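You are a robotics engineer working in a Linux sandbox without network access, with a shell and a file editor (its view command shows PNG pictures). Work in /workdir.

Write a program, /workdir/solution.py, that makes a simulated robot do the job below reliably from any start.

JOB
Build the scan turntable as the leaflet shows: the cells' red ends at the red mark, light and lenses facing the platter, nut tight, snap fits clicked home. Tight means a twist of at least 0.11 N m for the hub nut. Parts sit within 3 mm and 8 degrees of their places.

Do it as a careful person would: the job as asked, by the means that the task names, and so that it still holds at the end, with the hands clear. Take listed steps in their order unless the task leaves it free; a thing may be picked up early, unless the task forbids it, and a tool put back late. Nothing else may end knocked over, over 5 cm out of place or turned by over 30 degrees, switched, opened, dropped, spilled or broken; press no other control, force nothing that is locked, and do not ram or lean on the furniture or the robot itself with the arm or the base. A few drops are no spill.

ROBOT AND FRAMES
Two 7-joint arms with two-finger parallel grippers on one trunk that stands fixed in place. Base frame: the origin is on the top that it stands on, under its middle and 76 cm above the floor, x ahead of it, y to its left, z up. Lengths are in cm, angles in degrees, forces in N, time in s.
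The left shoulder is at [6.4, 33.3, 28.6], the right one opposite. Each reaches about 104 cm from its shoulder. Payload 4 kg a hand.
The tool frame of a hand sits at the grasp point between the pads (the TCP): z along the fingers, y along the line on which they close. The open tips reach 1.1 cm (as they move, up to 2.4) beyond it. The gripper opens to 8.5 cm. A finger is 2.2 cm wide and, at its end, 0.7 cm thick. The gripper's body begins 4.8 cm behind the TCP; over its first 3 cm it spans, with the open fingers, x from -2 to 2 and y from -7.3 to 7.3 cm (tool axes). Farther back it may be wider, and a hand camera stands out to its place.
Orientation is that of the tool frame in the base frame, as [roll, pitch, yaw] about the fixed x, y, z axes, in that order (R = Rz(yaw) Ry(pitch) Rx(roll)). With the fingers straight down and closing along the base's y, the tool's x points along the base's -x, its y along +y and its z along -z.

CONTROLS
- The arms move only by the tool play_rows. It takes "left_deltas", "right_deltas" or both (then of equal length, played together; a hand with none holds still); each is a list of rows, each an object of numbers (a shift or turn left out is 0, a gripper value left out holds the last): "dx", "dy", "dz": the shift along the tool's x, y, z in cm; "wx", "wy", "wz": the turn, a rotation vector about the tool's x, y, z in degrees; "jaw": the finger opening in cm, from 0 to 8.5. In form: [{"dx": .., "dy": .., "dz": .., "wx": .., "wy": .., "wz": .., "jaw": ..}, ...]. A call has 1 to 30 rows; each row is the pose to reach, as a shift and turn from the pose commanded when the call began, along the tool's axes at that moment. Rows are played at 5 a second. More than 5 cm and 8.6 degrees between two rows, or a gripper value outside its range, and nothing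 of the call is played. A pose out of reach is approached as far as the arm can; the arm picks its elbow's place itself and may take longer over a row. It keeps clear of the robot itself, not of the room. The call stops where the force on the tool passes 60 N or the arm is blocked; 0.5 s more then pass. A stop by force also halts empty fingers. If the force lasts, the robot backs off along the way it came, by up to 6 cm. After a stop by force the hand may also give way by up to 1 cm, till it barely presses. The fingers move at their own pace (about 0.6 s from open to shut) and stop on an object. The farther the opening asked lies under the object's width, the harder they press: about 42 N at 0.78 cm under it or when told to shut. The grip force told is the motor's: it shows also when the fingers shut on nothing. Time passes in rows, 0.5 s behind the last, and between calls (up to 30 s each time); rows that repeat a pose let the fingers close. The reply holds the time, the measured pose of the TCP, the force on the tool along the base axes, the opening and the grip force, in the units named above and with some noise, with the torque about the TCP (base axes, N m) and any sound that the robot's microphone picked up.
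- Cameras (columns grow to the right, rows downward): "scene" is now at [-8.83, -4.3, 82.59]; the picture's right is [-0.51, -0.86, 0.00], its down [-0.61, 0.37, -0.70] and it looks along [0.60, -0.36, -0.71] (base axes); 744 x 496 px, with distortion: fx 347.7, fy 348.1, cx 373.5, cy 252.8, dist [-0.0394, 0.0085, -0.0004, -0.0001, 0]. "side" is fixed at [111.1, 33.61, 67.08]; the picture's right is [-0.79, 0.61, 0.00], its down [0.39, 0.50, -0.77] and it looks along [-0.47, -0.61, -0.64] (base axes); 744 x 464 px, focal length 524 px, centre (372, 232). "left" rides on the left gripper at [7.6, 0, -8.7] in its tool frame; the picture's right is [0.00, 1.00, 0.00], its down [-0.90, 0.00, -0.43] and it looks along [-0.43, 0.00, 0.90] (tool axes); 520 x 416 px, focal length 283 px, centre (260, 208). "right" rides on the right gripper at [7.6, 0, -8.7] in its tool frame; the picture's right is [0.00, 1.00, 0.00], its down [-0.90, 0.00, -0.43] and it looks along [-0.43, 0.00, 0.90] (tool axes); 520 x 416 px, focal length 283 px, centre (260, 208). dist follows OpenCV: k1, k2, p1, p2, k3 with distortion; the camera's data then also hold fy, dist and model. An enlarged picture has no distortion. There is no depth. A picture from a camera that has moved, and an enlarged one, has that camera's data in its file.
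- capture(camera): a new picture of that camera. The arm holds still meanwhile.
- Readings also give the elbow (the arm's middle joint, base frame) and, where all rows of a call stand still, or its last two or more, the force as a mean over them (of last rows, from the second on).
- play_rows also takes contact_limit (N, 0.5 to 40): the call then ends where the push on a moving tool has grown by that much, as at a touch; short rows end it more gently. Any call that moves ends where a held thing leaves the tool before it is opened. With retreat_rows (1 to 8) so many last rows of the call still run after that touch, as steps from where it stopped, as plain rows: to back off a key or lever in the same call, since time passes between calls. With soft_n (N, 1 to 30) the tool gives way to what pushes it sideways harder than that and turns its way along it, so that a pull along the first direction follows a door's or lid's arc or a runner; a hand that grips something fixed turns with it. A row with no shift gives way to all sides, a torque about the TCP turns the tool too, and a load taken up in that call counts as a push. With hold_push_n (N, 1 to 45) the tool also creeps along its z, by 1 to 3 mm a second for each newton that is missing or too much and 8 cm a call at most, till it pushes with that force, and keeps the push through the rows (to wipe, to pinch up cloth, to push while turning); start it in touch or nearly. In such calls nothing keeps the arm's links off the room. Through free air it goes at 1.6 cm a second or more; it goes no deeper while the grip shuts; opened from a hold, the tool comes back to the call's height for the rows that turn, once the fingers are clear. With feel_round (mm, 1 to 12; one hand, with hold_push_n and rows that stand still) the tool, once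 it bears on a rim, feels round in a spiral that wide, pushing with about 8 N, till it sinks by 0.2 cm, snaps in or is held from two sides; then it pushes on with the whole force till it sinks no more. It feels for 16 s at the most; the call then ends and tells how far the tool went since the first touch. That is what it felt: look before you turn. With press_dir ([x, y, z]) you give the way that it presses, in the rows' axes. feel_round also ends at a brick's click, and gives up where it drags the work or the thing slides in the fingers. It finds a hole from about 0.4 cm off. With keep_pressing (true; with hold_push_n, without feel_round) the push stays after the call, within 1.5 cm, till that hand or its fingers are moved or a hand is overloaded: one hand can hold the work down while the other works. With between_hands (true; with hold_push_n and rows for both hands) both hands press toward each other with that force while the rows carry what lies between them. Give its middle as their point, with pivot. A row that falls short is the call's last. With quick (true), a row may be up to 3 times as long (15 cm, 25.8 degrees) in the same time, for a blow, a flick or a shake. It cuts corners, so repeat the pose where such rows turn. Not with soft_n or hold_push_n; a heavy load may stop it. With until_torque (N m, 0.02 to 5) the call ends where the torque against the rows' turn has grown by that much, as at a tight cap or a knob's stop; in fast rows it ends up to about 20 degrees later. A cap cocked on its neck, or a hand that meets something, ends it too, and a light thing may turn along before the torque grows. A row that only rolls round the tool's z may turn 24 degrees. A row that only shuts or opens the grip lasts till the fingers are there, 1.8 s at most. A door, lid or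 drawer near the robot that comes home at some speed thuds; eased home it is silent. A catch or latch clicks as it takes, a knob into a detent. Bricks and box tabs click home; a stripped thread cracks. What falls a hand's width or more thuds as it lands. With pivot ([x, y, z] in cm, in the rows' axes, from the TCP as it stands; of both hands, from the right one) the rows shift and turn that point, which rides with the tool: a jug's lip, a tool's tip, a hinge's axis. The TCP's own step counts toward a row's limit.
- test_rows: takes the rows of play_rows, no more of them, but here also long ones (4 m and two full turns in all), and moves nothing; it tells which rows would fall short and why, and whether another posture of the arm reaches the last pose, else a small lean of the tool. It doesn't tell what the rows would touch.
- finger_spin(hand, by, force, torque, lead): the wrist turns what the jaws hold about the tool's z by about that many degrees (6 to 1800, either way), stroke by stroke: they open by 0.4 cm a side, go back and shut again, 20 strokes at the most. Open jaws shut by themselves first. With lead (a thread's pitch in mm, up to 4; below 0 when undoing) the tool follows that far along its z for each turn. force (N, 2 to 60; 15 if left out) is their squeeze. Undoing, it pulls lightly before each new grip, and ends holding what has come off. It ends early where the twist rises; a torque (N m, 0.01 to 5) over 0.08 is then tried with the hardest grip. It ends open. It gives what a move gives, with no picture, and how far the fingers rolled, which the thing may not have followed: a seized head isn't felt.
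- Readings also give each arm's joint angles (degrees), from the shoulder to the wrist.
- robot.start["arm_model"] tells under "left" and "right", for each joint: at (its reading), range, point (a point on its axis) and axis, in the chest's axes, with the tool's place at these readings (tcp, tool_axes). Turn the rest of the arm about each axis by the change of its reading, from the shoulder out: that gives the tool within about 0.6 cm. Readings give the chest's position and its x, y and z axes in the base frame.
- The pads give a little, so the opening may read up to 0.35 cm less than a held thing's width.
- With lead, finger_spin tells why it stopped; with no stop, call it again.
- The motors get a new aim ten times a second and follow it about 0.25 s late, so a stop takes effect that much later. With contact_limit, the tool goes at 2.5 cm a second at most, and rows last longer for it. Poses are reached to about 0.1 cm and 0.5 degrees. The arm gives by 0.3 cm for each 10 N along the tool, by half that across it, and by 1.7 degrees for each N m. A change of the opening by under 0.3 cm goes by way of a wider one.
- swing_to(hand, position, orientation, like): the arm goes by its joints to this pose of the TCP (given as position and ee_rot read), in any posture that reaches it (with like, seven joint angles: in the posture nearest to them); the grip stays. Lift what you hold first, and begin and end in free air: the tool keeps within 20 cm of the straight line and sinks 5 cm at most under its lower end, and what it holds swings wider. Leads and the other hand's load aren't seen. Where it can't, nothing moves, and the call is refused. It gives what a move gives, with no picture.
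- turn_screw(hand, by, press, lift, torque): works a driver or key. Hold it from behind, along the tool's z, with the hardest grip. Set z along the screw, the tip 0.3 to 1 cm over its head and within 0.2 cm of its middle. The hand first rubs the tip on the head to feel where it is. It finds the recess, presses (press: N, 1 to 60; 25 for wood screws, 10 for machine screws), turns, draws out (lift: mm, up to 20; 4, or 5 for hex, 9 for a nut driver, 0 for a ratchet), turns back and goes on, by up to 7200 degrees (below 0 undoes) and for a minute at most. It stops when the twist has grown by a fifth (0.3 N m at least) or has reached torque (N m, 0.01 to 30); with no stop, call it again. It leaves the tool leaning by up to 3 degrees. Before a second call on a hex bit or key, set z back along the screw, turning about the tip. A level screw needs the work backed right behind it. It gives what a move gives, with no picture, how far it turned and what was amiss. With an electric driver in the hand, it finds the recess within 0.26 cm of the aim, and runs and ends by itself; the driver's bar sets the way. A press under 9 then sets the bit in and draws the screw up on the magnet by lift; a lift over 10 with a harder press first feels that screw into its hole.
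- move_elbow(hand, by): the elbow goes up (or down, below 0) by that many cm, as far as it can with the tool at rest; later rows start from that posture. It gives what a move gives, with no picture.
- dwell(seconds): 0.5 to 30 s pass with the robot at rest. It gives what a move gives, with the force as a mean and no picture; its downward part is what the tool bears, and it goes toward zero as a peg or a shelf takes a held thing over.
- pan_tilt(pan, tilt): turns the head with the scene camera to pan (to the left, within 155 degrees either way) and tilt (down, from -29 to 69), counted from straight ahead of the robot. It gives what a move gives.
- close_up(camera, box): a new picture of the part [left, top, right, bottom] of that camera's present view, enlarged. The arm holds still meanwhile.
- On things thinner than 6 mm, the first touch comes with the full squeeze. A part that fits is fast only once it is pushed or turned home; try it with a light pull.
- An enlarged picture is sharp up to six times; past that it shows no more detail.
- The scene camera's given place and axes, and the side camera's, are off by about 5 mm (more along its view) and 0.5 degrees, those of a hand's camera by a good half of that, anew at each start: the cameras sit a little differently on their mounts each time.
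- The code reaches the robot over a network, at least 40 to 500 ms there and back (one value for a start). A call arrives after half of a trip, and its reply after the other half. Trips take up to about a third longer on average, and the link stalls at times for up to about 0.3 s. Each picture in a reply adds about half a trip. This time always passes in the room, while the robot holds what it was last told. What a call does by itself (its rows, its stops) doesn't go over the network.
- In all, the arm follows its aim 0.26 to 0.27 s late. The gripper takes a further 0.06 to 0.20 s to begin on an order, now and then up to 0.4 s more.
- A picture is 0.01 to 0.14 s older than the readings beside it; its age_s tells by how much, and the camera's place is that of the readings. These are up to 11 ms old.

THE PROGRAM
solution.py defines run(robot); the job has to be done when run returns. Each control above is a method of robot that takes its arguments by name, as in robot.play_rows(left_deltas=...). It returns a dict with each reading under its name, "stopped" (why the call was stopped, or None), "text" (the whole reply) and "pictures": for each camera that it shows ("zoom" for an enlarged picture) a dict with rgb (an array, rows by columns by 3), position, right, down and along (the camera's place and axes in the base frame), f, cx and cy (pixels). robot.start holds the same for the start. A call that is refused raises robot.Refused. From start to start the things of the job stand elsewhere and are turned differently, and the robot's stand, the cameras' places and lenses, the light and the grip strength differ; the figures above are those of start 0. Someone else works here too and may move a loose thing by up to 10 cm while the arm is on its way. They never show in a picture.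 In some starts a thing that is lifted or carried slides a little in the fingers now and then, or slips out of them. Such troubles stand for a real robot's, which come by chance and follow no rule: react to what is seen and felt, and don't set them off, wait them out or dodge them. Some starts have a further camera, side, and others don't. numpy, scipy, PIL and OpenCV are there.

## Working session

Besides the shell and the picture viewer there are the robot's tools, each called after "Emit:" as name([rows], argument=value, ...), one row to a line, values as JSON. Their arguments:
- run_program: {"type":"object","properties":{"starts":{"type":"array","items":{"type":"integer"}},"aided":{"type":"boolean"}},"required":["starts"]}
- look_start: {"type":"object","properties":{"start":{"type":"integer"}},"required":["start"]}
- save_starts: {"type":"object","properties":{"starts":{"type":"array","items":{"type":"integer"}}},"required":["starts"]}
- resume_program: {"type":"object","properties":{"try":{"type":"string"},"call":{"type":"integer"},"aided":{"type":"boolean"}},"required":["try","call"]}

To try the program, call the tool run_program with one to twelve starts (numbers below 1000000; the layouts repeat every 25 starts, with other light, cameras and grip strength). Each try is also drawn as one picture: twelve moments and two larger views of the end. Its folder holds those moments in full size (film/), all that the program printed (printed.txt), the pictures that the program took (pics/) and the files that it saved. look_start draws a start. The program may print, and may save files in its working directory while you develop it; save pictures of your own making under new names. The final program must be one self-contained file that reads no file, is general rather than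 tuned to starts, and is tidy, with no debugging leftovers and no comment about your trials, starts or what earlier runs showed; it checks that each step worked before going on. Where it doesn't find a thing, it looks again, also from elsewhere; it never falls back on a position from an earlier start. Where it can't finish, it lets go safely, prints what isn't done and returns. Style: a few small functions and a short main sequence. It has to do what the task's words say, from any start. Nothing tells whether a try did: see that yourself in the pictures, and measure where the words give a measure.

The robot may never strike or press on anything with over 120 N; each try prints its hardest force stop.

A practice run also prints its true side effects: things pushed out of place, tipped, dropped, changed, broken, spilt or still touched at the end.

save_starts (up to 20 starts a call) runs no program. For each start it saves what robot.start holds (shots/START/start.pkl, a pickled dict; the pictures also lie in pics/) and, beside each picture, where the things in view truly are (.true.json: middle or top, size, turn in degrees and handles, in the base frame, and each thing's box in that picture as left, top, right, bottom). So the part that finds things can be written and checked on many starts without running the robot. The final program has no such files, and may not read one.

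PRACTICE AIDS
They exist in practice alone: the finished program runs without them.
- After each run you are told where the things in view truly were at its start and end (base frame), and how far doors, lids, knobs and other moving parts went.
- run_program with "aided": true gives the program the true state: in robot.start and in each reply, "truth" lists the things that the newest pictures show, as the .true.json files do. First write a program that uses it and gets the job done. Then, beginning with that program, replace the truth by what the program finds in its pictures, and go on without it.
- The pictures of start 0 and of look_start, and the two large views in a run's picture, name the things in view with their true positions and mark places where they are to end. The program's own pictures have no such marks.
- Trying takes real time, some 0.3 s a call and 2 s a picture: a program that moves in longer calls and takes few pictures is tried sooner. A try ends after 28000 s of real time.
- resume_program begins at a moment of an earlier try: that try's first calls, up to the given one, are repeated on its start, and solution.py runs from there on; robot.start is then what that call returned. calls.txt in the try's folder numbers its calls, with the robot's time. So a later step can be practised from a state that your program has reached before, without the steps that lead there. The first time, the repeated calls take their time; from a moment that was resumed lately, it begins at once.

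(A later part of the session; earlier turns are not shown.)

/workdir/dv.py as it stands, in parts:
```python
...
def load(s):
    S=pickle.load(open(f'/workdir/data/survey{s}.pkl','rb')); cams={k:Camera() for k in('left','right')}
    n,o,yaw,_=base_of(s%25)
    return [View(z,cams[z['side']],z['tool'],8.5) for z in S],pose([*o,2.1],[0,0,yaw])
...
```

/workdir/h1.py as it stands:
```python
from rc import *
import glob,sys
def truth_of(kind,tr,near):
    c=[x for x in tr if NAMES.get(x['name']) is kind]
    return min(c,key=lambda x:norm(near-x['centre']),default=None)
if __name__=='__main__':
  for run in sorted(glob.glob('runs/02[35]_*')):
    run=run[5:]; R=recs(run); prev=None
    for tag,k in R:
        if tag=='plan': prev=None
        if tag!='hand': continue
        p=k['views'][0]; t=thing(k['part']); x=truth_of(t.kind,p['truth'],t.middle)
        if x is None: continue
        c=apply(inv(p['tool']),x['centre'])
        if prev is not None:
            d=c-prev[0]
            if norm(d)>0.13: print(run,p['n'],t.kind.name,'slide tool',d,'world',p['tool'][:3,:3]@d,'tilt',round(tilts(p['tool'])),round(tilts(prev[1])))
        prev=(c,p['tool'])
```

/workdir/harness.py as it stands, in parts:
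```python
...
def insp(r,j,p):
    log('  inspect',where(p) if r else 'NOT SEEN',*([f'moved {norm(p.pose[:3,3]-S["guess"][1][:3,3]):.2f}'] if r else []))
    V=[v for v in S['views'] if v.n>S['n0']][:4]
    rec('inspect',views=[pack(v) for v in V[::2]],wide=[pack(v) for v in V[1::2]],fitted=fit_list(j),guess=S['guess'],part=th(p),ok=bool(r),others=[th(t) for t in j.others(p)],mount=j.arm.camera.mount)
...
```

```bash
cd /workdir && cat src/e_arm.py src/f_plan.py
```

```text
# ---------------------------------------------------------------- the arm

UPPER_ARM, FOREARM, HAND = 42.1, 31.4, 31.0
NEAREST, FARTHEST = 26.5, 72.3
WIDE_OPEN = 8.5


class Arm:
    """One arm. Rows count from the pose last commanded, which is kept track of as the aim."""

    def __init__(self, robot, side):
        self.robot, self.side, self.sign = robot, side, 1 if side == 'right' else -1
        self.shoulder = np.add(robot.start['chest position'], (6, -33 * self.sign, 0))
        self.camera = Camera()
        self.clicks = 0         # the snap fits heard to take, less those heard to let go
        self.read(robot.start)
        self.aim = self.pose

    def read(self, reply):
        turn = Rotation.from_euler('xyz', reply[self.side + '_ee_rot'], degrees=True)
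        self.pose = pose(reply[self.side + '_position'], turn.as_rotvec(degrees=True))
        self.opening = reply[self.side + '_gripper_width']
        self.angles = np.array(reply[self.side + '_joint angles'])
        self.force = np.array(reply.get(self.side + '_mean force', reply[self.side + '_force']))

    def call(self, control, **arguments):
        try:
            reply = getattr(self.robot, control)(**arguments)
        except self.robot.Refused as refusal:
            raise Setback(f'{control} was refused: {refusal}') from None
        heard = ' '.join(re.findall('heard.*', reply['text']))
        self.clicks += heard.count('snap') - heard.count('pop')
        if self.side + '_position' in reply:
            self.read(reply)
        return reply

    def act(self, control, **arguments):
        """A control that moves this hand in its own way."""
        reply = self.call(control, hand=self.side, **arguments)
        self.aim = self.pose
        return reply

    # -- postures, with the elbow up

    def joints(self, T):
        """For one pose or many: the wrist's distance from the shoulder, and the joint angles."""
        x, y, height = np.moveaxis(T[..., :3, 3] - HAND * T[..., :3, 2] - self.shoulder, -1, 0)
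        out, heading = np.hypot(x, y), np.arctan2(y, x)
        far = np.hypot(out, height)
        bend = np.arccos(np.clip((far ** 2 - UPPER_ARM ** 2 - FOREARM ** 2)
                                 / (2 * UPPER_ARM * FOREARM), -1, 1))
        lean = np.arctan2(out, height) - np.arctan2(FOREARM * np.sin(bend),
                                                    UPPER_ARM + FOREARM * np.cos(bend))
        forearm = Rotation.from_euler('ZY', np.stack([heading, lean + bend], -1)).as_matrix()
        R = np.swapaxes(forearm, -1, -2) @ T[..., :3, :3]
        return far, np.degrees([self.sign * heading, lean, 0 * lean, bend,
                                -self.sign * np.arctan2(R[..., 1, 2], R[..., 0, 2]),
                                np.arccos(np.clip(R[..., 2, 2], -1, 1)),
                                -self.sign * np.arctan2(-R[..., 2, 1], R[..., 2, 0])])

    def strain(self, T):
        """How awkward these poses are for the arm; infinite for those out of its reach."""
        far, (_, lean, _, _, twist, flex, roll) = self.joints(T)
        easy = ((NEAREST < far) & (far < FARTHEST) & (lean > -25) & (10 < flex) & (flex < 112)
                & (abs(twist) < 95) & (abs(roll) < 160))
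        return np.where(easy, 0.03 * abs(roll) + 0.3 * np.maximum(abs(roll) - 135, 0)
                        + 4 * np.maximum(abs(far - 49.5) - 21, 0), np.inf)

    def headroom(self, T, terrain):
        """By how much the upper arm and the forearm clear the terrain, even if the elbow sags.
        The room behind the shoulders is not known, so the arm keeps out of it."""
        heading, lean = self.joints(T)[1][:2]
        upper_arm = UPPER_ARM * (spin(self.sign * heading) @ pitch(lean))[:3, 2]
        elbow = self.shoulder + upper_arm - 5 * UP
        if abs(heading) > (98 if terrain.bench.table[terrain.bench.cells(elbow)] else 80):
            return -np.inf
        axes = np.vstack([np.linspace(elbow, self.shoulder, 9)[:5],
                          np.linspace(elbow, apply(T, (0, 0, -HAND)), 8)])
        return terrain.above(np.vstack([axes + corner for corner in rectangle(8, 8, -4.5)]))

    def posture(self, T):
        """A pose as the wrist's reach, heading and height, and the tool's lean and roll."""
        x, y, height = T[:3, 3] - HAND * T[:3, 2] - self.shoulder
        heading = np.degrees(np.arctan2(y, x))
        tool = spin(-heading) @ T
        lean = swing(-UP, tool[:3, 2])
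        upright = pose(turn=-lean) @ tool
        roll = np.degrees(np.arctan2(-upright[0, 1], upright[1, 1]))
        likely = 180 + self.sign * self.joints(T)[1][6]
        return np.array([np.hypot(x, y), heading, height, *lean[:2],
                         likely + (roll - likely + 180) % 360 - 180])

    def pose_of(self, posture, lift=0):
        out, heading, height, *lean, roll = posture
        height += lift
        out = min(out, np.sqrt(max((FARTHEST + 0.4) ** 2 - height ** 2, 1)))
        return (pose(self.shoulder) @ spin(heading) @ pose((out, 0, height), (*lean, 0))
                @ spin(roll) @ DOWN @ shift(z=HAND))

    # -- moves

    def play(self, poses, jaw=None, **options):
        """Goes through these poses; returns why it stopped early, or None."""
        while poses:
            start, poses = self.aim, straight(self.aim, poses[0], 4.9) + poses[1:]
            batch, poses = poses[:30], poses[30:]
            steps = [inv(start) @ T for T in batch]
            rows = [dict(zip(('dx', 'dy', 'dz', 'wx', 'wy', 'wz'),
                             map(float, (*step[:3, 3], *rotvec(step)))),
                         **({} if jaw is None else {'jaw': float(jaw)})) for step in steps]
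            stopped = self.call('play_rows', **{self.side + '_deltas': rows}, **options)['stopped']
            if 'hold_push_n' in options:
                self.aim = shift(z=self.pose[2, 3] - start[2, 3]) @ start
            elif stopped or norm((self.pose - batch[-1])[:3, 3]) > 0.6:
                way = [between(A, B, share / 10) for A, B in zip([start] + batch, batch)
                       for share in range(11)]
                nearest = min(way, key=lambda T: norm((T - self.pose)[:3, 3]))
                self.aim = nearest if norm((nearest - self.pose)[:3, 3]) < 0.25 else self.pose
            else:
                trust = 0.6 if norm(steps[-1][:3, 3]) > 8 else 0.2
                self.aim = between(batch[-1], self.pose, trust * (norm(self.force) < 2.5))
            if stopped and 'left the tool' in stopped:
                raise Setback('it slipped out of the fingers')
            if stopped:
                return stopped
        return None

    def line(self, T, step=2.0, **options):
        return self.play(straight(self.aim, T, step), **options)

    def settle(self, T):
        """Goes to a pose near by, and corrects if the tool is not truly there."""
        self.line(T, 1)
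        for _ in range(3):
            if norm((self.pose - T)[:2, 3]) > 0.11:
                self.play([T])

    def jaws(self, opening):
        self.play([self.aim] * 2, jaw=opening)

    def push(self, force, **options):
        """Presses straight down."""
        self.play([self.aim] * 5, hold_push_n=force, press_dir=list(-self.aim[2, :3]), **options)

    def swing_to(self, T):
        turn = Rotation.from_matrix(T[:3, :3]).as_euler('xyz', True)
        self.act('swing_to', position=T[:3, 3].tolist(), orientation=turn.tolist(),
                 like=self.joints(T)[1].tolist())

    def lift(self, posture, points, room, terrain):
        """How far a posture has to be raised for the arm and these points of the tool to pass."""
        lift = max(0, room - terrain.above(apply(self.pose_of(posture), points)))
        while self.headroom(self.pose_of(posture, lift), terrain) < 0 and lift < 25:
            lift += 1
        return lift

    def travel(self, goal, terrain, load=None, jaw=None):
        """Goes round the shoulder to the goal, as low as the terrain lets the hand and its load."""
        points = hand(*[round(self.opening, 1)] * 2 if load else (0, WIDE_OPEN)).cloud
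        room = 2.2 + 0.35 * load.kind.model.radius if load else 1.5
        if load:
            points = np.vstack([points, apply(inv(self.pose), load.cloud[::3])])
        start, end = self.posture(self.aim), self.posture(goal)
        way = end - start
        tilt = norm(way[3:5])
        length = norm(way[[0, 2]]) + np.radians(abs(way[1]) * (end[0] + 20) + tilt * HAND)
        count = int(max(length / (2.5 if load else 3.5), (abs(way[1] + way[5]) + tilt) / 7.5)) + 1
        postures = np.linspace(start, end, count + 1)
        lifts = [self.lift(posture, points, room, terrain) for posture in postures]
        lifts = ndimage.maximum_filter(lifts, 3)
        lifts = np.minimum(np.maximum.accumulate(lifts), np.maximum.accumulate(lifts[::-1])[::-1])
        route = [self.pose_of(posture, lift) for posture, lift in zip(postures, lifts)]
        rise = straight(self.aim, route[0], 1.2 if load else 3) + route[:1]
        across = [T for a, b in zip(route, route[1:]) for T in straight(a, b, 4.8)]
        self.follow(rise + across + route[-1:] + straight(route[-1], goal, 2), jaw)

    def follow(self, route, jaw):
        """Goes along a route in stretches, and raises the elbow whenever it has swung aside."""
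        length = 10 if tilts(np.array(route)).max() > 35 else 30
        for first in range(0, len(route), length):
            if self.play(route[first:first + length], jaw=jaw):
                raise Setback('the arm was stopped on its way')
            if abs(self.angles[2]) > 22:
                aim = self.aim
                self.act('move_elbow', by=25)
                self.line(aim)

    def picture(self, point=None, radius=0):
        """A view of what lies within the radius round a point, or of all that the camera sees."""
        whole = View(self.robot.start['pictures'][self.side], self.camera, self.pose, self.opening)
        box = np.r_[0, 0, whole.size]
        if point is not None:
            half = np.round(np.clip(radius * whole.scale(point), 36, 200) / 4) * np.array([5, 4])
            middle = np.clip(np.round(whole.project(point)), half, whole.size - half)
            box = np.r_[middle - half, middle + half]
        reply = self.call('close_up', camera=self.side, box=[int(edge) for edge in box])
        return View(reply['pictures']['zoom'], self.camera, self.pose, self.opening)
# ---------------------------------------------------------------- choosing a grip

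STEEPEST = 63
CLOSING = {'x': spin(90), 'y': np.eye(4), 'z': pose(turn=(90, 0, 0))}


class Hand:
    """The room that the hand takes while its fingers go from an opening to a width."""

    def __init__(self, width, opening):
        end, inner, outer = tip(width), width / 2 + 0.1, opening / 2
        finger = [box(2.2, (inner, outer + 0.7), (end - 0.6, end), 'black'),
                  box(2.2, (inner, outer + 1.28), (end - 3.3, end - 0.6), 'black')]
        link = Solid(rectangle(4.4, (inner, 7.6), -4.8),
                     rectangle(3, (inner, outer + 2.2), end - 3.3), 'black')
        palm = box(4.4, 8, (-5, end - 4.4), 'black')
        camera = box((0, 10.5), 10, (-13, -6.8), 'black')
        wrist = cylinder(9.4, (-36, -7.5), 'black', corners=8)
        self.fingers = Model(finger + moved(finger, spin(180)), 0.3)
        self.links = Model([link, link.moved(spin(180)), palm], 0.5)
        self.body = Model([box(4, 14.6, (-8, -4.8), 'black'), camera, wrist], 1.3)
        self.cloud = np.vstack([self.fingers.cloud[::6], self.links.cloud[::4], self.body.cloud])

    def clears(self, arm, T, terrain):
        return (terrain.above(apply(T, self.fingers.cloud), wide=False) > 0.12
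                and terrain.above(apply(T, self.links.cloud), wide=False) > 0.3
                and terrain.above(apply(T, self.body.cloud)) > 1 and arm.headroom(T, terrain) > 0)

    def spares(self, points):
        """Whether these points, in the tool's frame, all lie outside the hand."""
        return not any(model.holds(points).any() for model in (self.fingers, self.links, self.body))


hand = functools.lru_cache(None)(Hand)


@dataclass
class Grip:
    tool: np.ndarray            # in the frame of the part
    hold: Hold
    opening: float
    cost: float

    @property
    def taking(self):
        return hand(self.hold.width, self.opening)

    @property
    def leaving(self):
        return hand(self.hold.width, self.opening - 0.9)


@functools.lru_cache(None)
def grips_of(kind):
    """The ways to take a part, from all round each of its holds; the surest first."""
    grips = []
    for hold, flip, lean, aside, shallow, tight in itertools.product(
            kind.holds, (0, 180)[:1 + kind.folds % 2], range(-180, 180, 10), (0, -0.5, 0.5),
            (0, 0.5, 1), (0, 1)):
        depth = np.interp(shallow, (0, 1), hold.depth[::-1])
        tool = (pose(hold.point) @ CLOSING[hold.axis] @ spin(flip) @ pitch(lean) @ DOWN
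                @ shift(aside, 0, depth - tip(hold.width)))
        grips.append(Grip(tool, hold, hold.width + (0.7 if tight else 1.3),
                          12 * shallow + 18 * shallow ** 2 + 24 * abs(aside) + 14 * tight
                          + 3 * (hold is not kind.holds[0]) + 60 * (hold.axis == 'z')))
    return sorted(grips, key=lambda grip: grip.cost)


def standoff(part, grip):
    """How far the hand backs off from a grip for its tips to be clear of the part."""
    points = apply(inv(grip.tool), part.kind.model.cloud)
    return tip(grip.hold.width) - points[abs(points[:, 0]) < 2, 2].min() + 1.2


def options(arm, poses, grips, steepest, missed=()):
    """For each grip and each pose of the part, what it costs to hold it so."""
    tools = (poses @ np.array([grip.tool for grip in grips])[:, None]).reshape(-1, 4, 4)
    costs = np.where(tilts(tools) < steepest, tilts(tools), np.inf)
    i = np.isfinite(costs)
    if i.any():
        costs[i] += (arm.strain(tools[i]) + arm.strain(shift(z=2) @ tools[i])) / 2
    for tool in missed:
        tips_apart = norm(((tools - tool) @ (0, 0, 2, 1))[:, :3])
        costs[(abs(tools[:, :3, 1] @ tool[:3, 1]) > 0.9) & (tips_apart < 0.9)] = np.inf
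    return costs.reshape(len(grips), -1)


@dataclass
class Plan:
    grip: Grip
    start: np.ndarray
    goal: np.ndarray


def easiest(arm, terrain, shape, tools, costs):
    """The number of the cheapest pose in which a hand of that shape has room."""
    return next((k for k in np.argsort(costs)
                 if costs[k] < np.inf and shape.clears(arm, tools[k], terrain)), None)


def plan_move(arm, terrain, part, starts, goals, steepest=STEEPEST):
    """The easiest grip that takes a part from one of the starts to one of the goals."""
    kind, grips = part.kind, grips_of(part.kind)
    taking = options(arm, starts, grips, STEEPEST, part.missed)
    leaving = 1.5 * options(arm, goals, grips, steepest)
    levers = ([grip.hold.point for grip in grips] - kind.model.middle) @ starts[0, :2, :3].T
    own = np.array([grip.cost for grip in grips]) + 4 * norm(levers)
    least, best, plan = own + taking.min(1) + leaving.min(1), np.inf, None
    for i in np.argsort(least):
        if least[i] >= best:
            break
        grip = grips[i]
        if not grip.taking.spares(apply(inv(grip.tool), kind.model.cloud[::2])):
            continue
        start = easiest(arm, terrain, grip.taking, starts @ grip.tool, taking[i])
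        if start is not None:
            goal = easiest(arm, terrain, grip.leaving, goals @ grip.tool, leaving[i])
            if goal is not None and own[i] + taking[i, start] + leaving[i, goal] < best:
                best = own[i] + taking[i, start] + leaving[i, goal]
                plan = Plan(grip, starts[start], goals[goal])
    return plan


def resting_places(arm, terrain, part, rests):
    """Lots of poses in which a part can be laid down within easy reach, the roomiest first."""
    model = part.kind.model
    for rest, room in itertools.product(rests, (4, 2, 1)):
        lying = apply(rest, model.cloud - model.middle)
        places = terrain.free_places(norm(lying[:, :2]).max() + room)
        away = norm((places - part.middle)[:, :2])
        effort = (away + 40 * (away < 3) + 15 * (places[:, 2] < 0.1)
                  + 8 * np.maximum(abs(norm((places - arm.shoulder)[:, :2]) - 48) - 14, 0))
        if len(places):
            yield np.array([pose(place - lying[:, 2].min() * UP) @ spin(turn) @ rest @ spin(flip)
                            @ shift(*-model.middle) for place in places[np.argsort(effort)[:12:4]]
                            for turn in range(0, 360, 15)
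                            for flip in (0, 180)[:min(part.kind.folds, 2)]])


def stopovers(arm, terrain, part):
    """Lots of poses on the way to the seat: those in which the part lies more as it is needed,
    then those from which it can be righted next, and last any in which it lies as it does now."""
    kind = part.kind
    better = [kind.rests[0]] + [rest for rest in TUMBLED
                                if 45 < upset(kind, rest) < upset(kind, part.pose) - 45]
    same = [placed(likenesses(kind, levelled(part).pose)[0], (0, 0, 0))]
    righted, shifted = (list(resting_places(arm, terrain, part, rests)) for rests in (better, same))
    yield from righted
    for starts in shifted:
        if onward := righted and plan_move(arm, terrain, part, starts, np.vstack(righted)):
            yield likenesses(kind, onward.start)
    yield from shifted


def plan_respite(arm, terrain, part):
    """A move to a free place on the way to the seat; if need be, with the fingers askew."""
    for skews in ((0,), (15, -15), (30, -30)):
        starts = np.vstack([likenesses(part.kind, part.turned((0, 0, skew))) for skew in skews])
        for goals in stopovers(arm, terrain, part):
            if plan := plan_move(arm, terrain, part, starts, goals):
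                return plan
    return None


def plan_lay_down(arm, terrain, part, plan):
    """A free place for the part in the fingers; failing that, the place that it came from."""
    for goals in resting_places(arm, terrain, part, part.kind.rests[:1]):
        costs = options(arm, goals, [plan.grip], STEEPEST)[0]
        k = easiest(arm, terrain, plan.grip.leaving, goals @ plan.grip.tool, costs)
        if k is not None:
            return goals[k]
    return plan.start


def plan_touch(arm, terrain, points, width, opening, leans=(0,)):
    """A pose that puts the finger tips from above on the first of the points that has room."""
    for point in points:
        tools = np.array([pose(point) @ spin(turn) @ pitch(lean) @ DOWN @ shift(z=-tip(width))
                          for turn in range(0, 360, 15) for lean in leans])
        costs = tilts(tools) + arm.strain(tools)
        k = easiest(arm, terrain, hand(width, opening), shift(z=0.3) @ tools, costs)
        if k is not None:
            return tools[k]
    return None


@functools.lru_cache(None)
def outlooks(turn_step):
    """Camera poses all round a point, looking at it."""
    return np.array([spin(heading) @ pitch(tilt) @ spin(turn - heading) @ DOWN
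                     for tilt in range(0, 61, 10) for heading in range(0, 360, 20 if tilt else 360)
                     for turn in range(0, 360, turn_step)])


def plan_look(arm, terrain, point, distance, tilt, earlier=(), turn_step=30, roll=None):
    """A pose of the tool from which the camera sees a point, at about that tilt from above and
    from another side than the earlier views; with about that roll of the wrist, if one is given."""
    cameras = placed(terrain.bench.frame, point) @ outlooks(turn_step) @ shift(z=-distance)
    tools = cameras @ pose(turn=(-15, 0, 0)) @ inv(arm.camera.mount)
    rolls = arm.joints(tools)[1][6]
    costs = (arm.strain(tools) + abs(tilts(cameras) - tilt) + 0.15 * tilts(tools)
             + (0.06 * abs(rolls - arm.angles[6]) if roll is None else 0.5 * abs(rolls - roll)))
    for view in earlier:
        costs += np.maximum(50 - angle(cameras[:, :3, 2], point - view.eye), 0)
    for i in np.argsort(costs):
        sight = point + np.linspace(4, distance, 30)[:, None] * -cameras[i, :3, 2]
        if (costs[i] < np.inf and terrain.above(apply(tools[i], hand(0, WIDE_OPEN).cloud)) > 2.5
                and terrain.above(sight, wide=False) > -0.5
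                and arm.headroom(tools[i], terrain) > 0):
            return tools[i]
    raise Setback('there is no way to see the place')
```

```bash
cd /workdir && cat t19.py t18.py rp.py; cat harness.py; ls -la data | head -40
```

```text
from rp import *
import glob
# gather the doubtful and a sample of the sure inspections
out=[]; rng=np.random.default_rng(0)
for f in sorted(glob.glob('runs/0[23]*/rec.pkl')):
    run=f.split('/')[1]
    if run<'029' or run[:3]=='031': continue
    R=recs(run); cam=camera_of(R); B=R[0][1]['base']
    for tag,k in R:
        if tag!='inspect' or not k['ok']: continue
        t=thing(k['part']); tr=[x for p in k['views'] for x in p['truth'] if NAMES.get(x['name']) is t.kind]
        e=min((norm(t.middle-x['centre']) for x in tr),default=-1)
        low=t.cloud[:,2].min()
        if t.score<.56 or e>.8 or low<.5 or rng.random()<.08:
            out.append(dict(run=run,k={a:b for a,b in k.items() if a!='wide'},mount=cam.mount,cast=cam.cast,err=e,rel=apply(inv(B),t.middle)))
pickle.dump(out,open('data/insp.pkl','wb')); print(len(out))
for o in out:
    if o['err']>.8 or (o['err']<0 and o['k']['part'][0]!='camera head'): print(o['run'],o['k']['views'][0]['n'],o['k']['part'][0],round(o['k']['part'][2],2),round(o['err'],1),o['rel'])
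from rp import *
run='034_start74'; R=recs(run); cam=camera_of(R); k=R[0][1]
V=[view(run,p,cam) for p in k['views']]; P=np.array([53.2,7.8,6.7])
j,p=replay(run,476)
vs=[v for v in V if v.inside(v.project(P))]; print(len(V),len(vs),[v.n for v in vs])
t=Thing(MAST,pose(P)@spin(1)@shift(*-MAST.model.middle))
for a in (0,180):
  t=Thing(MAST,pose(P)@spin(1+a)@shift(*-MAST.model.middle)); print([round(float(fit([v],t,CLOSE_FIT[:5],[],(1,1,.3,4,4,10)).score),2) for v in vs])
for v in vs: print(v.n,[np.round(norm((q-P)[:2]),1) for q in spots(v,MAST,MAT_TOP+MAST.model.middle[2],j.others(p),12)])
mosaic([v.rgb for v in vs[:6]]+[draw(v,[p]) for v in j.views[:2]],4,'tmp.png',scale=.75)
from h1 import *
class R0: start=pickle.load(open('/workdir/shots/2/start.pkl','rb'))
def part_of(t): return Part(KIND[t[0]],t[1],t[2])
def set_state(j,k,part=None):
    O=others_of(k); j.base=O[0]; j.parts=[Part(o.kind,o.pose,o.score) for o in O[1:]]+([part] if part else [])
def replay(run,upto=10**9):
    """job state after the last inspect whose call number is <= upto"""
    R=recs(run); cam=camera_of(R); k=R[0][1]; j=Job(R0); j.arm=j.arms[k['side']=='right']; j.arm.camera=cam
    j.base=Thing(BASE,k['base'],1); V=[view(run,p,cam) for p in k['views']][:-6]; j.map_bench(V); j.parts=[part_of(t) for t in k['loose']]
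    j.bench.clutter[:]=False; j.bench.note(V,j.others()); part=None; j.R=R
    for tag,k in R:
        if tag=='inspect' and k['views'][0]['n']<=upto:
            part=part_of(k['part']); set_state(j,k,part); j.k=k
            if k['ok']: j.bench.note([view(run,p,cam) for p in k['wide']],j.others())
    j.views=[view(run,p,cam) for p in j.k['views']+j.k['wide']] if part else []
    return j,part
def tmap(j,part,half=30,size=400):
    T=j.terrain(part); r,c=j.bench.cells(part.middle); H=j.bench.stamp(T.narrow*0,part)>0
    im=cv2.applyColorMap(np.uint8(np.sqrt(T.narrow/36).clip(0,1)*255),cv2.COLORMAP_TURBO)[...,::-1].copy(); im[cv2.dilate(np.uint8(H),np.ones((3,3)))>H]=255
    n=int(2*half/GRID); return cv2.resize(cv2.getRectSubPix(im,(n,n),(int(c),int(r)))[::-1],(size,size),interpolation=cv2.INTER_AREA if n>size else 0)
"""Development wrapper: runs prog.py and logs what it does (to log.txt in the run's folder)."""
import os; os.environ['OPENBLAS_NUM_THREADS']='1'
import sys; sys.path.insert(0,'/workdir')
import pickle,time,re,importlib.util,shutil,traceback
import numpy as np, cv2
cv2.setNumThreads(1); np.set_printoptions(precision=2,suppress=True,linewidth=220)
shutil.copy('/workdir/prog.py','prog_used.py')
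import prog as P
from prog import *
NAMES={'control card':CARD,'support roller':ROLLER,'thrust bush':BUSH,'dotted platter':PLATTER,'gear motor':MOTOR,'drive wheel':WHEEL,'battery cell':CELL,'battery cover':COVER,'speed knob':KNOB,'hub nut':NUT,'prop stage':STAGE,'camera mast':MAST,'fill light':LIGHT}
S=dict(job=None,t=0,calls=0,truth=[],pics=0,t0=time.time(),home=None); F=open('log.txt','w'); REC=open('rec.pkl','wb')
def log(*a): print(f"[{S['calls']} {S['t']:.0f}s]",*a,file=F,flush=True)
def rel(T): return inv(S['job'].base.pose)@T
def where(t):
    tr=[x for x in S['truth'] if NAMES.get(x['name']) is t.kind]
    e=min((t.middle-x['centre'] for x in tr),key=norm,default=None)
    return f"{t.kind.name} at {apply(inv(S['job'].base.pose),t.middle)} upset {upset(t.kind,t.pose):.1f} score {t.score:.2f}"+(f' err {e}' if e is not None else '')
def rec(tag,**k): pickle.dump((tag,k),REC); REC.flush()
def pack(v): return dict(png=cv2.imencode('.png',v.rgb)[1],n=v.n,focal=v.focal,centre=v.centre,tool=v.tool,opening=v.opening,truth=v.truth)
def th(t): return (t.kind.name,t.pose.copy(),t.score)
class Proxy:
    def __init__(s,r): s.r=r; s.start=r.start; s.Refused=r.Refused
    def __getattr__(s,n):
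        def f(**k):
            S['calls']+=1
            try: r=getattr(s.r,n)(**k)
            except s.Refused as e: log('   REFUSED',n,e); raise
            S['t']=r.get('t',S['t'])
            if r.get('pictures'): S['truth']=r.get('truth') or []
            notes=[l for l in r['text'].split('\n') if l and not re.match(r'(t|left_\w+|right_\w+|left_joint angles|right_joint angles|(left|right)_mean force|chest \w+|head pan, tilt):|(left|right) joints allow',l)]
            notes=[x for x in notes if not re.match('hardest press|stops so far',x) and 'changed by as much' not in x and not(n=='move_elbow' and 'out of reach' in x)]
            if any('leant' in x for x in notes): notes.insert(0,str({k_:v for k_,v in r.items() if 'angles' in k_ or 'elbow' in k_ or '_position' in k_}).replace(' ',''))
            if n!='close_up' and notes: log('     ',n,' | '.join(x[:330 if n=='finger_spin' or x[0]=='{' else 110] for x in notes))
            elif 'heard' in r['text']: log('      close_up',r['text'][:200])
            return r
        return f
def wrap(owner,name,after,before=None):
    f=getattr(owner,name)
    def g(*a,**k):
        if before: before(*a,**k)
        try: r=f(*a,**k)
        except Setback as e:
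            if not getattr(e,'logged',0): log('  SETBACK in',name,e); e.logged=1
            raise
        if after: after(r,*a,**k)
        return r
    setattr(owner,name,g)
def pic(v,arm,*a,**k):
    v.n=S['calls']; v.opening=arm.opening; v.truth=S['truth']; S['last']=v; S['views']=S.get('views',[])[-40:]+[v]
wrap(Arm,'picture',pic)
def surveyed(r,j):
    C=inv(MOUNT)@j.arm.camera.mount
    log('base',j.base.pose[:3,3],rotvec(j.base.pose),f'{j.base.score:.2f}','mount',C[:3,3],rotvec(C),'cast',j.arm.camera.cast,j.arm.side,f'cpu {time.process_time():.0f}')
    log('loose',' '.join(f'{t.kind.name.split()[-1]}({p[0]:.0f},{p[1]:.0f}){t.score:.2f}' for t in j.loose for p in [apply(inv(j.base.pose),t.middle)]))
    rec('survey',views=[pack(v) for v in S['views'] if v.camera is j.arm.camera],base=j.base.pose,mount=j.arm.camera.mount,cast=j.arm.camera.cast,side=j.arm.side,loose=[th(t) for t in j.loose])
wrap(Job,'survey',surveyed)
def fit_list(j): return [(p.kind.name,T.copy(),1) for p,T in j.fitted.items()]
def insp0(j,p): S['guess']=th(p); S['n0']=S['calls']
def insp(r,j,p):
    log('  inspect',where(p) if r else 'NOT SEEN',*([f'moved {norm(p.pose[:3,3]-S["guess"][1][:3,3]):.2f}'] if r else []))
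    V=[v for v in S['views'] if v.n>S['n0']][:4]
    rec('inspect',views=[pack(v) for v in V[::2]],wide=[pack(v) for v in V[1::2]],fitted=fit_list(j),guess=S['guess'],part=th(p),ok=bool(r),others=[th(t) for t in j.others(p)],mount=j.arm.camera.mount)
wrap(Job,'inspect',insp,insp0)
_wh=whereabouts
def whereabouts(views,bench,kind,others):
    r=_wh(views,bench,kind,others); log('  whereabouts',len(views),[where(t) for t in r])
    rec('search',views=[pack(v) for v in views],kind=kind.name,fitted=fit_list(S['job']),others=[th(t) for t in others]); return r
def pick0(j,p,plan,views):
    g=plan.grip; log(f'  grip w {g.hold.width} open {g.opening:.1f} cost {g.cost:.0f} tilt {tilts(plan.start@g.tool):.0f}->{tilts(plan.goal@g.tool):.0f} goal',rel(plan.goal)[:3,3],'tool',g.tool[:3,3])
    rec('plan',start=plan.start,goal=plan.goal,tool=g.tool,width=g.hold.width,opening=g.opening,clutter=np.packbits(j.bench.clutter))
def picked(r,j,p,plan,views): log(f'  picked opening {j.arm.opening:.2f} q',j.arm.angles.round()); rec('above',views=[pack(S['views'][-2])],part=th(p))
wrap(Job,'pick',picked,pick0)
def inhand(r,j,p,*a):
    E=Thing(p.kind,j.held); log('  in hand: seen-held',r.middle-E.middle,rotvec(r.pose@inv(j.held)),f'score {r.score:.2f}',where(p).partition('err')[2])
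    rec('hand',views=[pack(S['last'])],part=th(p),held=j.held,seen=th(r))
wrap(Job,'in_hand',inhand)
wrap(Job,'sink',lambda r,j,home,gently:log(f'  sink over {r:.2f} aside',apply(placed(inv(j.base.pose),[0,0,0]),(j.arm.pose-home)[:3,3])[:2],'F',j.arm.force))
wrap(Job,'insert',lambda r,j,p,seat:log('  inserted',rel(j.arm.pose@j.held)[:3,3]-rel(seat)[:3,3],j.arm.clicks,'F',j.arm.force))
wrap(Job,'press',lambda r,j,p:log('  pressed',p.kind.name,j.arm.clicks))
wrap(Job,'tighten',lambda r,j,p,seat:log('  tightened fast',p.tight))
wrap(Job,'grasp',None); wrap(Job,'release',lambda r,j,p,g:None,lambda j,p,g:j.held is None and log('  release empty: opening',j.arm.opening,'z',j.arm.pose[2,3].round(2))); wrap(Job,'move',None); wrap(Job,'locate',None); wrap(Job,'recover',lambda r,j,p,g:log('  recovered, score',round(p.score,2)))
wrap(Job,'review',lambda r,j,p:log('  reviewed; fitted',len(j.fitted)))
def adv0(j,p):
    if time.time()-S['t0']>DEV.get('real',4200): raise TimeoutError
    if S.get('part') is not p: S['part']=p; log('==',p.kind.name)
    if p.kind.name in DEV.get('fakepop',[]) and j.arm.clicks>0 and not S.get('faked'):
        S['faked']=1; log('  TEST pull'); L=likenesses(p.kind,p.pose); pl=plan_move(j.arm,j.terrain(p),p,L,L); g=pl.start@pl.grip.tool
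        j.arm.travel(g@shift(z=-3),j.terrain(),jaw=pl.grip.opening); j.grasp(p,pl.grip,g); j.arm.line(shift(z=.2)@j.arm.aim,.1); j.release(p,pl.grip); p.presses=0
def advanced(r,j,p):
    if p in j.fitted:
        seat=next((T for o,T in j.fitted.items() if o.kind is p.support),np.eye(4))@p.seat; q=Thing(p.kind,j.fitted[p])
        log('DONE',p.kind.name,q.middle-apply(seat,p.kind.model.middle),f'{misfit(q,seat)[1]:.1f}deg cpu {time.process_time():.0f} real {time.time()-S["t0"]:.0f}')
wrap(Job,'advance',advanced,adv0)
def fb0(j,*a): S['b0']=j.base
wrap(Job,'follow_base',lambda r,j,*a:log('  base moved',(inv(S['b0'].pose)@j.base.pose)[:2,3],rotvec(inv(S['b0'].pose)@j.base.pose)[2:],f'{j.base.score:.2f}' if r else 'UNSEEN'),fb0)
def made(r,j,robot): S.update(job=j); j.parts=[p for p in j.parts if p.kind.name not in DEV.get('skip',[])]
wrap(Job,'__init__',made)
import json
DEV=json.load(open('/workdir/dev.json'))
def run(robot):
    try: P.run(Proxy(robot))
    except TimeoutError: print('DEV TIMEOUT'); log('DEV TIMEOUT')
    except Exception: log(traceback.format_exc()); raise
    j=S['job']; log('END',len(j.fitted))
    if j.bench:
      with contextlib.suppress(Setback):
        T=j.terrain(); vs=[]
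        for _ in range(2): vs.append(j.look(T,apply(j.base.pose,(-2,0,5)),17,45,45,vs))
        cv2.imwrite('end.png',np.hstack([v.rgb for v in vs])[...,::-1]); rec('end',views=[pack(v) for v in vs],fitted=fit_list(j))
total 323236
drwxr-xr-x  2 agent agent      4096 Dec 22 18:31 .
drwxr-xr-x 12 agent agent      4096 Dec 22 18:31 ..
-rw-r--r--  1 agent agent      3739 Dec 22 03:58 found10.pkl
-rw-r--r--  1 agent agent      3739 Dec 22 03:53 found13.pkl
-rw-r--r--  1 agent agent      3739 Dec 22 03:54 found14.pkl
-rw-r--r--  1 agent agent      3739 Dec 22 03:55 found16.pkl
-rw-r--r--  1 agent agent      3739 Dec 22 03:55 found17.pkl
-rw-r--r--  1 agent agent      3739 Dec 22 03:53 found2.pkl
-rw-r--r--  1 agent agent      3739 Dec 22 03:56 found21.pkl
-rw-r--r--  1 agent agent      3739 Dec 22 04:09 found22.pkl
-rw-r--r--  1 agent agent      3739 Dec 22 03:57 found23.pkl
-rw-r--r--  1 agent agent      3739 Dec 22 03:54 found3.pkl
-rw-r--r--  1 agent agent      3739 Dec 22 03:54 found4.pkl
-rw-r--r--  1 agent agent      3739 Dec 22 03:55 found5.pkl
-rw-r--r--  1 agent agent      3739 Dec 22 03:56 found6.pkl
-rw-r--r--  1 agent agent      3739 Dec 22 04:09 found8.pkl
-rw-r--r--  1 agent agent 221400122 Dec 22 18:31 insp.pkl
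-rw-r--r--  1 agent agent   7823088 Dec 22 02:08 survey10.pkl
-rw-r--r--  1 agent agent   7823088 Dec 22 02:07 survey13.pkl
-rw-r--r--  1 agent agent   7823088 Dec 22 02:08 survey14.pkl
-rw-r--r--  1 agent agent   7823088 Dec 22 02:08 survey16.pkl
-rw-r--r--  1 agent agent   7823088 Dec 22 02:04 survey17.pkl
-rw-r--r--  1 agent agent   7823088 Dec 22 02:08 survey2.pkl
-rw-r--r--  1 agent agent   7823088 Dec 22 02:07 survey21.pkl
-rw-r--r--  1 agent agent   7823088 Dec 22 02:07 survey22.pkl
-rw-r--r--  1 agent agent   7823088 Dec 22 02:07 survey23.pkl
-rw-r--r--  1 agent agent   7823088 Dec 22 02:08 survey3.pkl
-rw-r--r--  1 agent agent   7823088 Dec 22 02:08 survey4.pkl
-rw-r--r--  1 agent agent   7823088 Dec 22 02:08 survey5.pkl
-rw-r--r--  1 agent agent   7823088 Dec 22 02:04 survey6.pkl
-rw-r--r--  1 agent agent   7823088 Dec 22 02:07 survey8.pkl
```

```bash
cd /workdir && cat h1.py; cat > t20.py <<'EOF'
from rp import *
D=pickle.load(open('data/insp.pkl','rb'))
for i,o in enumerate(D):
    if o['err']>.8 or (o['err']<0 and o['k']['part'][0]!='camera head'): print(i,o['run'],o['k']['views'][0]['n'],o['k']['part'][0],round(o['k']['part'][2],2),round(o['err'],1),o['rel'])
print()
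import collections
for i,o in enumerate(D):
    if 0<=o['err']<=.8 and o['k']['part'][2]<.52: print(i,o['run'],o['k']['views'][0]['n'],o['k']['part'][0],round(o['k']['part'][2],2),round(o['err'],1),o['rel'])
EOF
python t20.py
```

```text
from rc import *
import glob,sys
def truth_of(kind,tr,near):
    c=[x for x in tr if NAMES.get(x['name']) is kind]
    return min(c,key=lambda x:norm(near-x['centre']),default=None)
if __name__=='__main__':
  for run in sorted(glob.glob('runs/02[35]_*')):
    run=run[5:]; R=recs(run); prev=None
    for tag,k in R:
        if tag=='plan': prev=None
        if tag!='hand': continue
        p=k['views'][0]; t=thing(k['part']); x=truth_of(t.kind,p['truth'],t.middle)
        if x is None: continue
        c=apply(inv(p['tool']),x['centre'])
        if prev is not None:
            d=c-prev[0]
            if norm(d)>0.13: print(run,p['n'],t.kind.name,'slide tool',d,'world',p['tool'][:3,:3]@d,'tilt',round(tilts(p['tool'])),round(tilts(prev[1])))
        prev=(c,p['tool'])
83 030_start118 533 mast 0.44 6.2 [-0.18 22.03  1.3 ]
150 030_start69 485 nut 0.46 5.3 [ 19.21 -17.66   0.81]
151 030_start69 491 nut 0.47 6.5 [ 16.79 -17.36   0.43]
242 033_start58 583 mast 0.57 1.8 [47.94 -0.69 -2.39]
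243 033_start58 589 mast 0.69 1.8 [47.9  -0.67 -2.34]
348 034_start74 470 mast 0.48 14.0 [ 9.03 25.54 -1.12]
349 034_start74 482 mast 0.44 15.8 [ 6.68 25.44 -0.39]
350 034_start74 488 mast 0.5 15.9 [ 6.67 25.51 -0.68]
351 034_start74 498 mast 0.49 16.6 [ 6.85 27.99  9.83]
352 034_start74 504 mast 0.55 16.5 [ 6.27 28.58  4.73]
353 034_start74 523 mast 0.42 17.9 [ 6.3  31.14  2.2 ]
354 034_start74 652 mast 0.46 12.8 [ 8.84 23.33  1.53]
355 034_start74 677 mast 0.45 13.8 [ 9.28 25.58 -1.11]
356 034_start74 685 mast 0.48 13.4 [ 9.4  27.94  4.82]
357 034_start74 695 mast 0.41 14.2 [ 8.32 26.41  1.19]
358 034_start74 703 mast 0.43 13.4 [ 8.61 26.1   4.86]
359 034_start74 713 mast 0.45 15.4 [ 6.57 26.42  3.58]
360 034_start74 721 mast 0.45 14.9 [ 6.91 25.39  6.24]
361 034_start74 744 mast 0.44 14.5 [ 8.55 28.54  4.95]
362 034_start74 799 mast 0.45 12.7 [ 9.14 25.6   4.67]
363 034_start74 832 mast 0.46 14.0 [ 8.69 27.65  5.67]
364 034_start74 838 mast 0.45 14.2 [ 8.65 25.34 -0.83]
365 034_start74 848 mast 0.43 14.2 [ 8.61 25.36 -0.68]
366 034_start74 857 mast 0.51 14.0 [ 8.6  25.26 -0.37]
367 034_start74 869 mast 0.47 13.8 [ 8.2  24.11  0.7 ]
368 034_start74 878 mast 0.47 13.9 [ 8.14 24.26  0.68]
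369 034_start74 888 mast 0.46 13.5 [ 8.36 25.16  2.35]
370 034_start74 896 mast 0.44 12.9 [ 9.51 24.91  0.24]
371 034_start74 913 mast 0.53 13.4 [ 9.11 27.04  6.24]
372 034_start74 921 mast 0.53 14.5 [ 8.64 25.58 -1.46]
373 034_start74 931 mast 0.44 13.5 [ 9.22 26.02  8.8 ]
374 034_start74 938 mast 0.48 14.6 [ 8.32 26.01 -0.41]
375 034_start74 955 mast 0.47 14.9 [ 7.28 24.6   0.28]
408 034_start86 592 light 0.48 26.0 [-3.56 25.07  9.44]
410 034_start86 701 light 0.42 14.3 [ 5.87 26.69 -0.08]
411 034_start86 712 light 0.44 38.4 [-4.15 -3.35  3.02]
412 034_start86 760 light 0.49 38.6 [-4.45 -3.56  1.29]
413 034_start86 832 light 0.42 16.2 [ 4.11 25.69  1.23]
415 034_start86 850 light 0.44 19.5 [ 0.64 25.73  0.04]
416 034_start86 859 light 0.53 38.2 [-4.7  -2.82  1.76]
417 034_start86 875 light 0.55 38.8 [-4.59 -3.7   1.34]
418 034_start86 885 light 0.61 38.8 [-4.56 -3.75  1.39]
419 034_start86 920 light 0.45 38.4 [-3.71 -3.97  1.61]
420 034_start86 938 light 0.46 38.0 [-4.11 -3.14  1.1 ]
421 034_start86 946 light 0.49 38.7 [-4.12 -3.96  1.38]
422 034_start86 956 light 0.42 38.3 [-4.11 -3.45  1.93]
423 034_start86 963 light 0.58 39.0 [-4.57 -4.02  1.02]
424 034_start86 973 light 0.43 38.2 [-3.82 -3.57  1.78]
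425 034_start86 980 light 0.52 39.0 [-4.59 -4.01  1.1 ]
426 034_start86 990 light 0.65 38.0 [-4.19 -3.02  1.74]

8 029_start27 470 mast 0.52 0.0 [22.53 14.22  4.61]
15 029_start28 465 stage 0.48 0.0 [ 20.87 -17.77   0.48]
24 029_start31 85 control card 0.52 0.1 [-14.26  -3.68   2.04]
34 029_start33 59 control card 0.47 0.1 [-43.41  -9.78   0.44]
35 029_start33 89 control card 0.47 0.1 [-14.18  -3.58   2.05]
37 029_start33 115 cell 0.5 0.1 [-14.22   0.79   1.04]
39 029_start33 141 cell 0.48 0.1 [-14.21   4.02   1.03]
48 029_start33 532 mast 0.44 0.1 [51.83  0.11  4.61]
49 029_start33 577 light 0.49 0.1 [44.38 -8.57 -1.05]
54 029_start35 542 light 0.46 0.1 [45.14  0.35 -1.09]
66 029_start38 622 light 0.49 0.0 [13.98 19.89 -1.1 ]
70 029_start39 176 knob 0.52 0.0 [-48.54 -13.44  -1.18]
76 029_start39 579 mast 0.51 0.0 [48.33  1.86  4.61]
80 030_start118 196 knob 0.48 0.0 [-13.24  14.08  -1.19]
85 030_start118 563 mast 0.51 0.0 [ 0.44 16.81  4.61]
89 030_start40 130 cell 0.48 0.0 [24.02 20.03 -1.41]
93 030_start40 613 light 0.45 0.1 [ 46.29 -12.92  -1.1 ]
94 030_start40 649 light 0.46 0.1 [17.98 18.02 -1.05]
98 030_start41 100 control card 0.51 0.1 [-14.22  -3.66   2.16]
107 030_start41 676 light 0.46 0.1 [46.64 -9.42 -1.05]
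108 030_start41 694 light 0.44 0.1 [46.6  -9.44 -1.04]
113 030_start46 61 control card 0.52 0.0 [-47.18  -5.21   0.21]
119 030_start47 63 control card 0.49 0.1 [-43.3  -10.05   0.44]
121 030_start47 99 control card 0.51 0.1 [-14.26  -3.63   2.06]
126 030_start47 547 mast 0.49 0.1 [26.34 19.31  4.61]
133 030_start48 645 light 0.5 0.1 [ 42.73 -16.12  -1.09]
135 030_start61 197 motor 0.52 0.1 [-17.32  12.62  -0.15]
141 030_start62 65 control card 0.51 0.1 [-43.76 -16.3    0.44]
142 030_start62 88 control card 0.5 0.1 [-14.23  -3.67   2.1 ]
147 030_start69 131 cell 0.46 0.0 [19.96 23.96 -1.41]
152 030_start69 701 light 0.52 0.1 [44.27 -9.06 -1.06]
156 032_start50 59 control card 0.52 0.1 [-22.84   4.3    0.44]
158 032_start50 196 knob 0.43 0.0 [-18.66  14.46  -1.19]
204 033_start52 476 mast 0.51 0.1 [22.52 14.21  4.61]
210 033_start53 569 mast 0.51 0.0 [27.7  17.31  4.61]
227 033_start56 509 mast 0.49 0.1 [26.89 17.58  4.61]
251 033_start60 608 light 0.46 0.1 [45.13  0.3  -1.09]
254 033_start66 86 control card 0.5 0.1 [-14.18  -3.58   2.04]
261 033_start71 61 control card 0.45 0.0 [-47.19  -5.24   0.2 ]
267 033_start72 61 control card 0.5 0.1 [-43.31 -10.03   0.44]
270 033_start72 146 cell 0.51 0.1 [-14.27   4.07   0.98]
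274 033_start72 510 mast 0.47 0.1 [26.37 19.29  4.61]
276 033_start87 61 control card 0.5 0.1 [-43.78 -16.33   0.44]
295 034_start63 574 light 0.49 0.1 [14.02 20.01 -1.02]
306 034_start64 528 mast 0.5 0.1 [48.36  1.87  4.6 ]
311 034_start65 102 cell 0.46 0.1 [24.03 22.   -1.41]
312 034_start65 130 cell 0.48 0.0 [21.1  17.87 -1.41]
313 034_start65 143 cell 0.47 0.1 [21.09 17.89 -1.41]
314 034_start65 223 cell 0.44 0.1 [21.58 21.93 -1.41]
318 034_start65 611 light 0.44 0.0 [ 46.34 -12.95  -1.09]
319 034_start65 652 light 0.46 0.1 [20.01 17.99 -1.05]
329 034_start67 617 light 0.48 0.1 [17.93 22.   -1.09]
343 034_start74 60 control card 0.52 0.1 [-45.83 -10.46   0.43]
383 034_start83 513 mast 0.49 0.1 [51.77  1.96  4.61]
384 034_start83 545 mast 0.47 0.0 [51.8   1.93  4.61]
385 034_start83 567 mast 0.48 0.1 [51.78  1.9   4.61]
395 034_start85 604 light 0.45 0.0 [45.11  0.33 -1.09]
407 034_start86 579 light 0.43 0.1 [20.1  25.96 -1.05]
409 034_start86 674 light 0.42 0.1 [20.12 25.97 -1.1 ]
414 034_start86 844 light 0.51 0.1 [20.15 25.94 -1.04]
428 034_start94 90 control card 0.49 0.1 [-14.13  -3.63   2.08]
429 034_start94 115 cell 0.48 0.0 [24.09 20.06 -1.41]
433 034_start94 557 light 0.48 0.1 [44.28 -9.   -1.05]
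```

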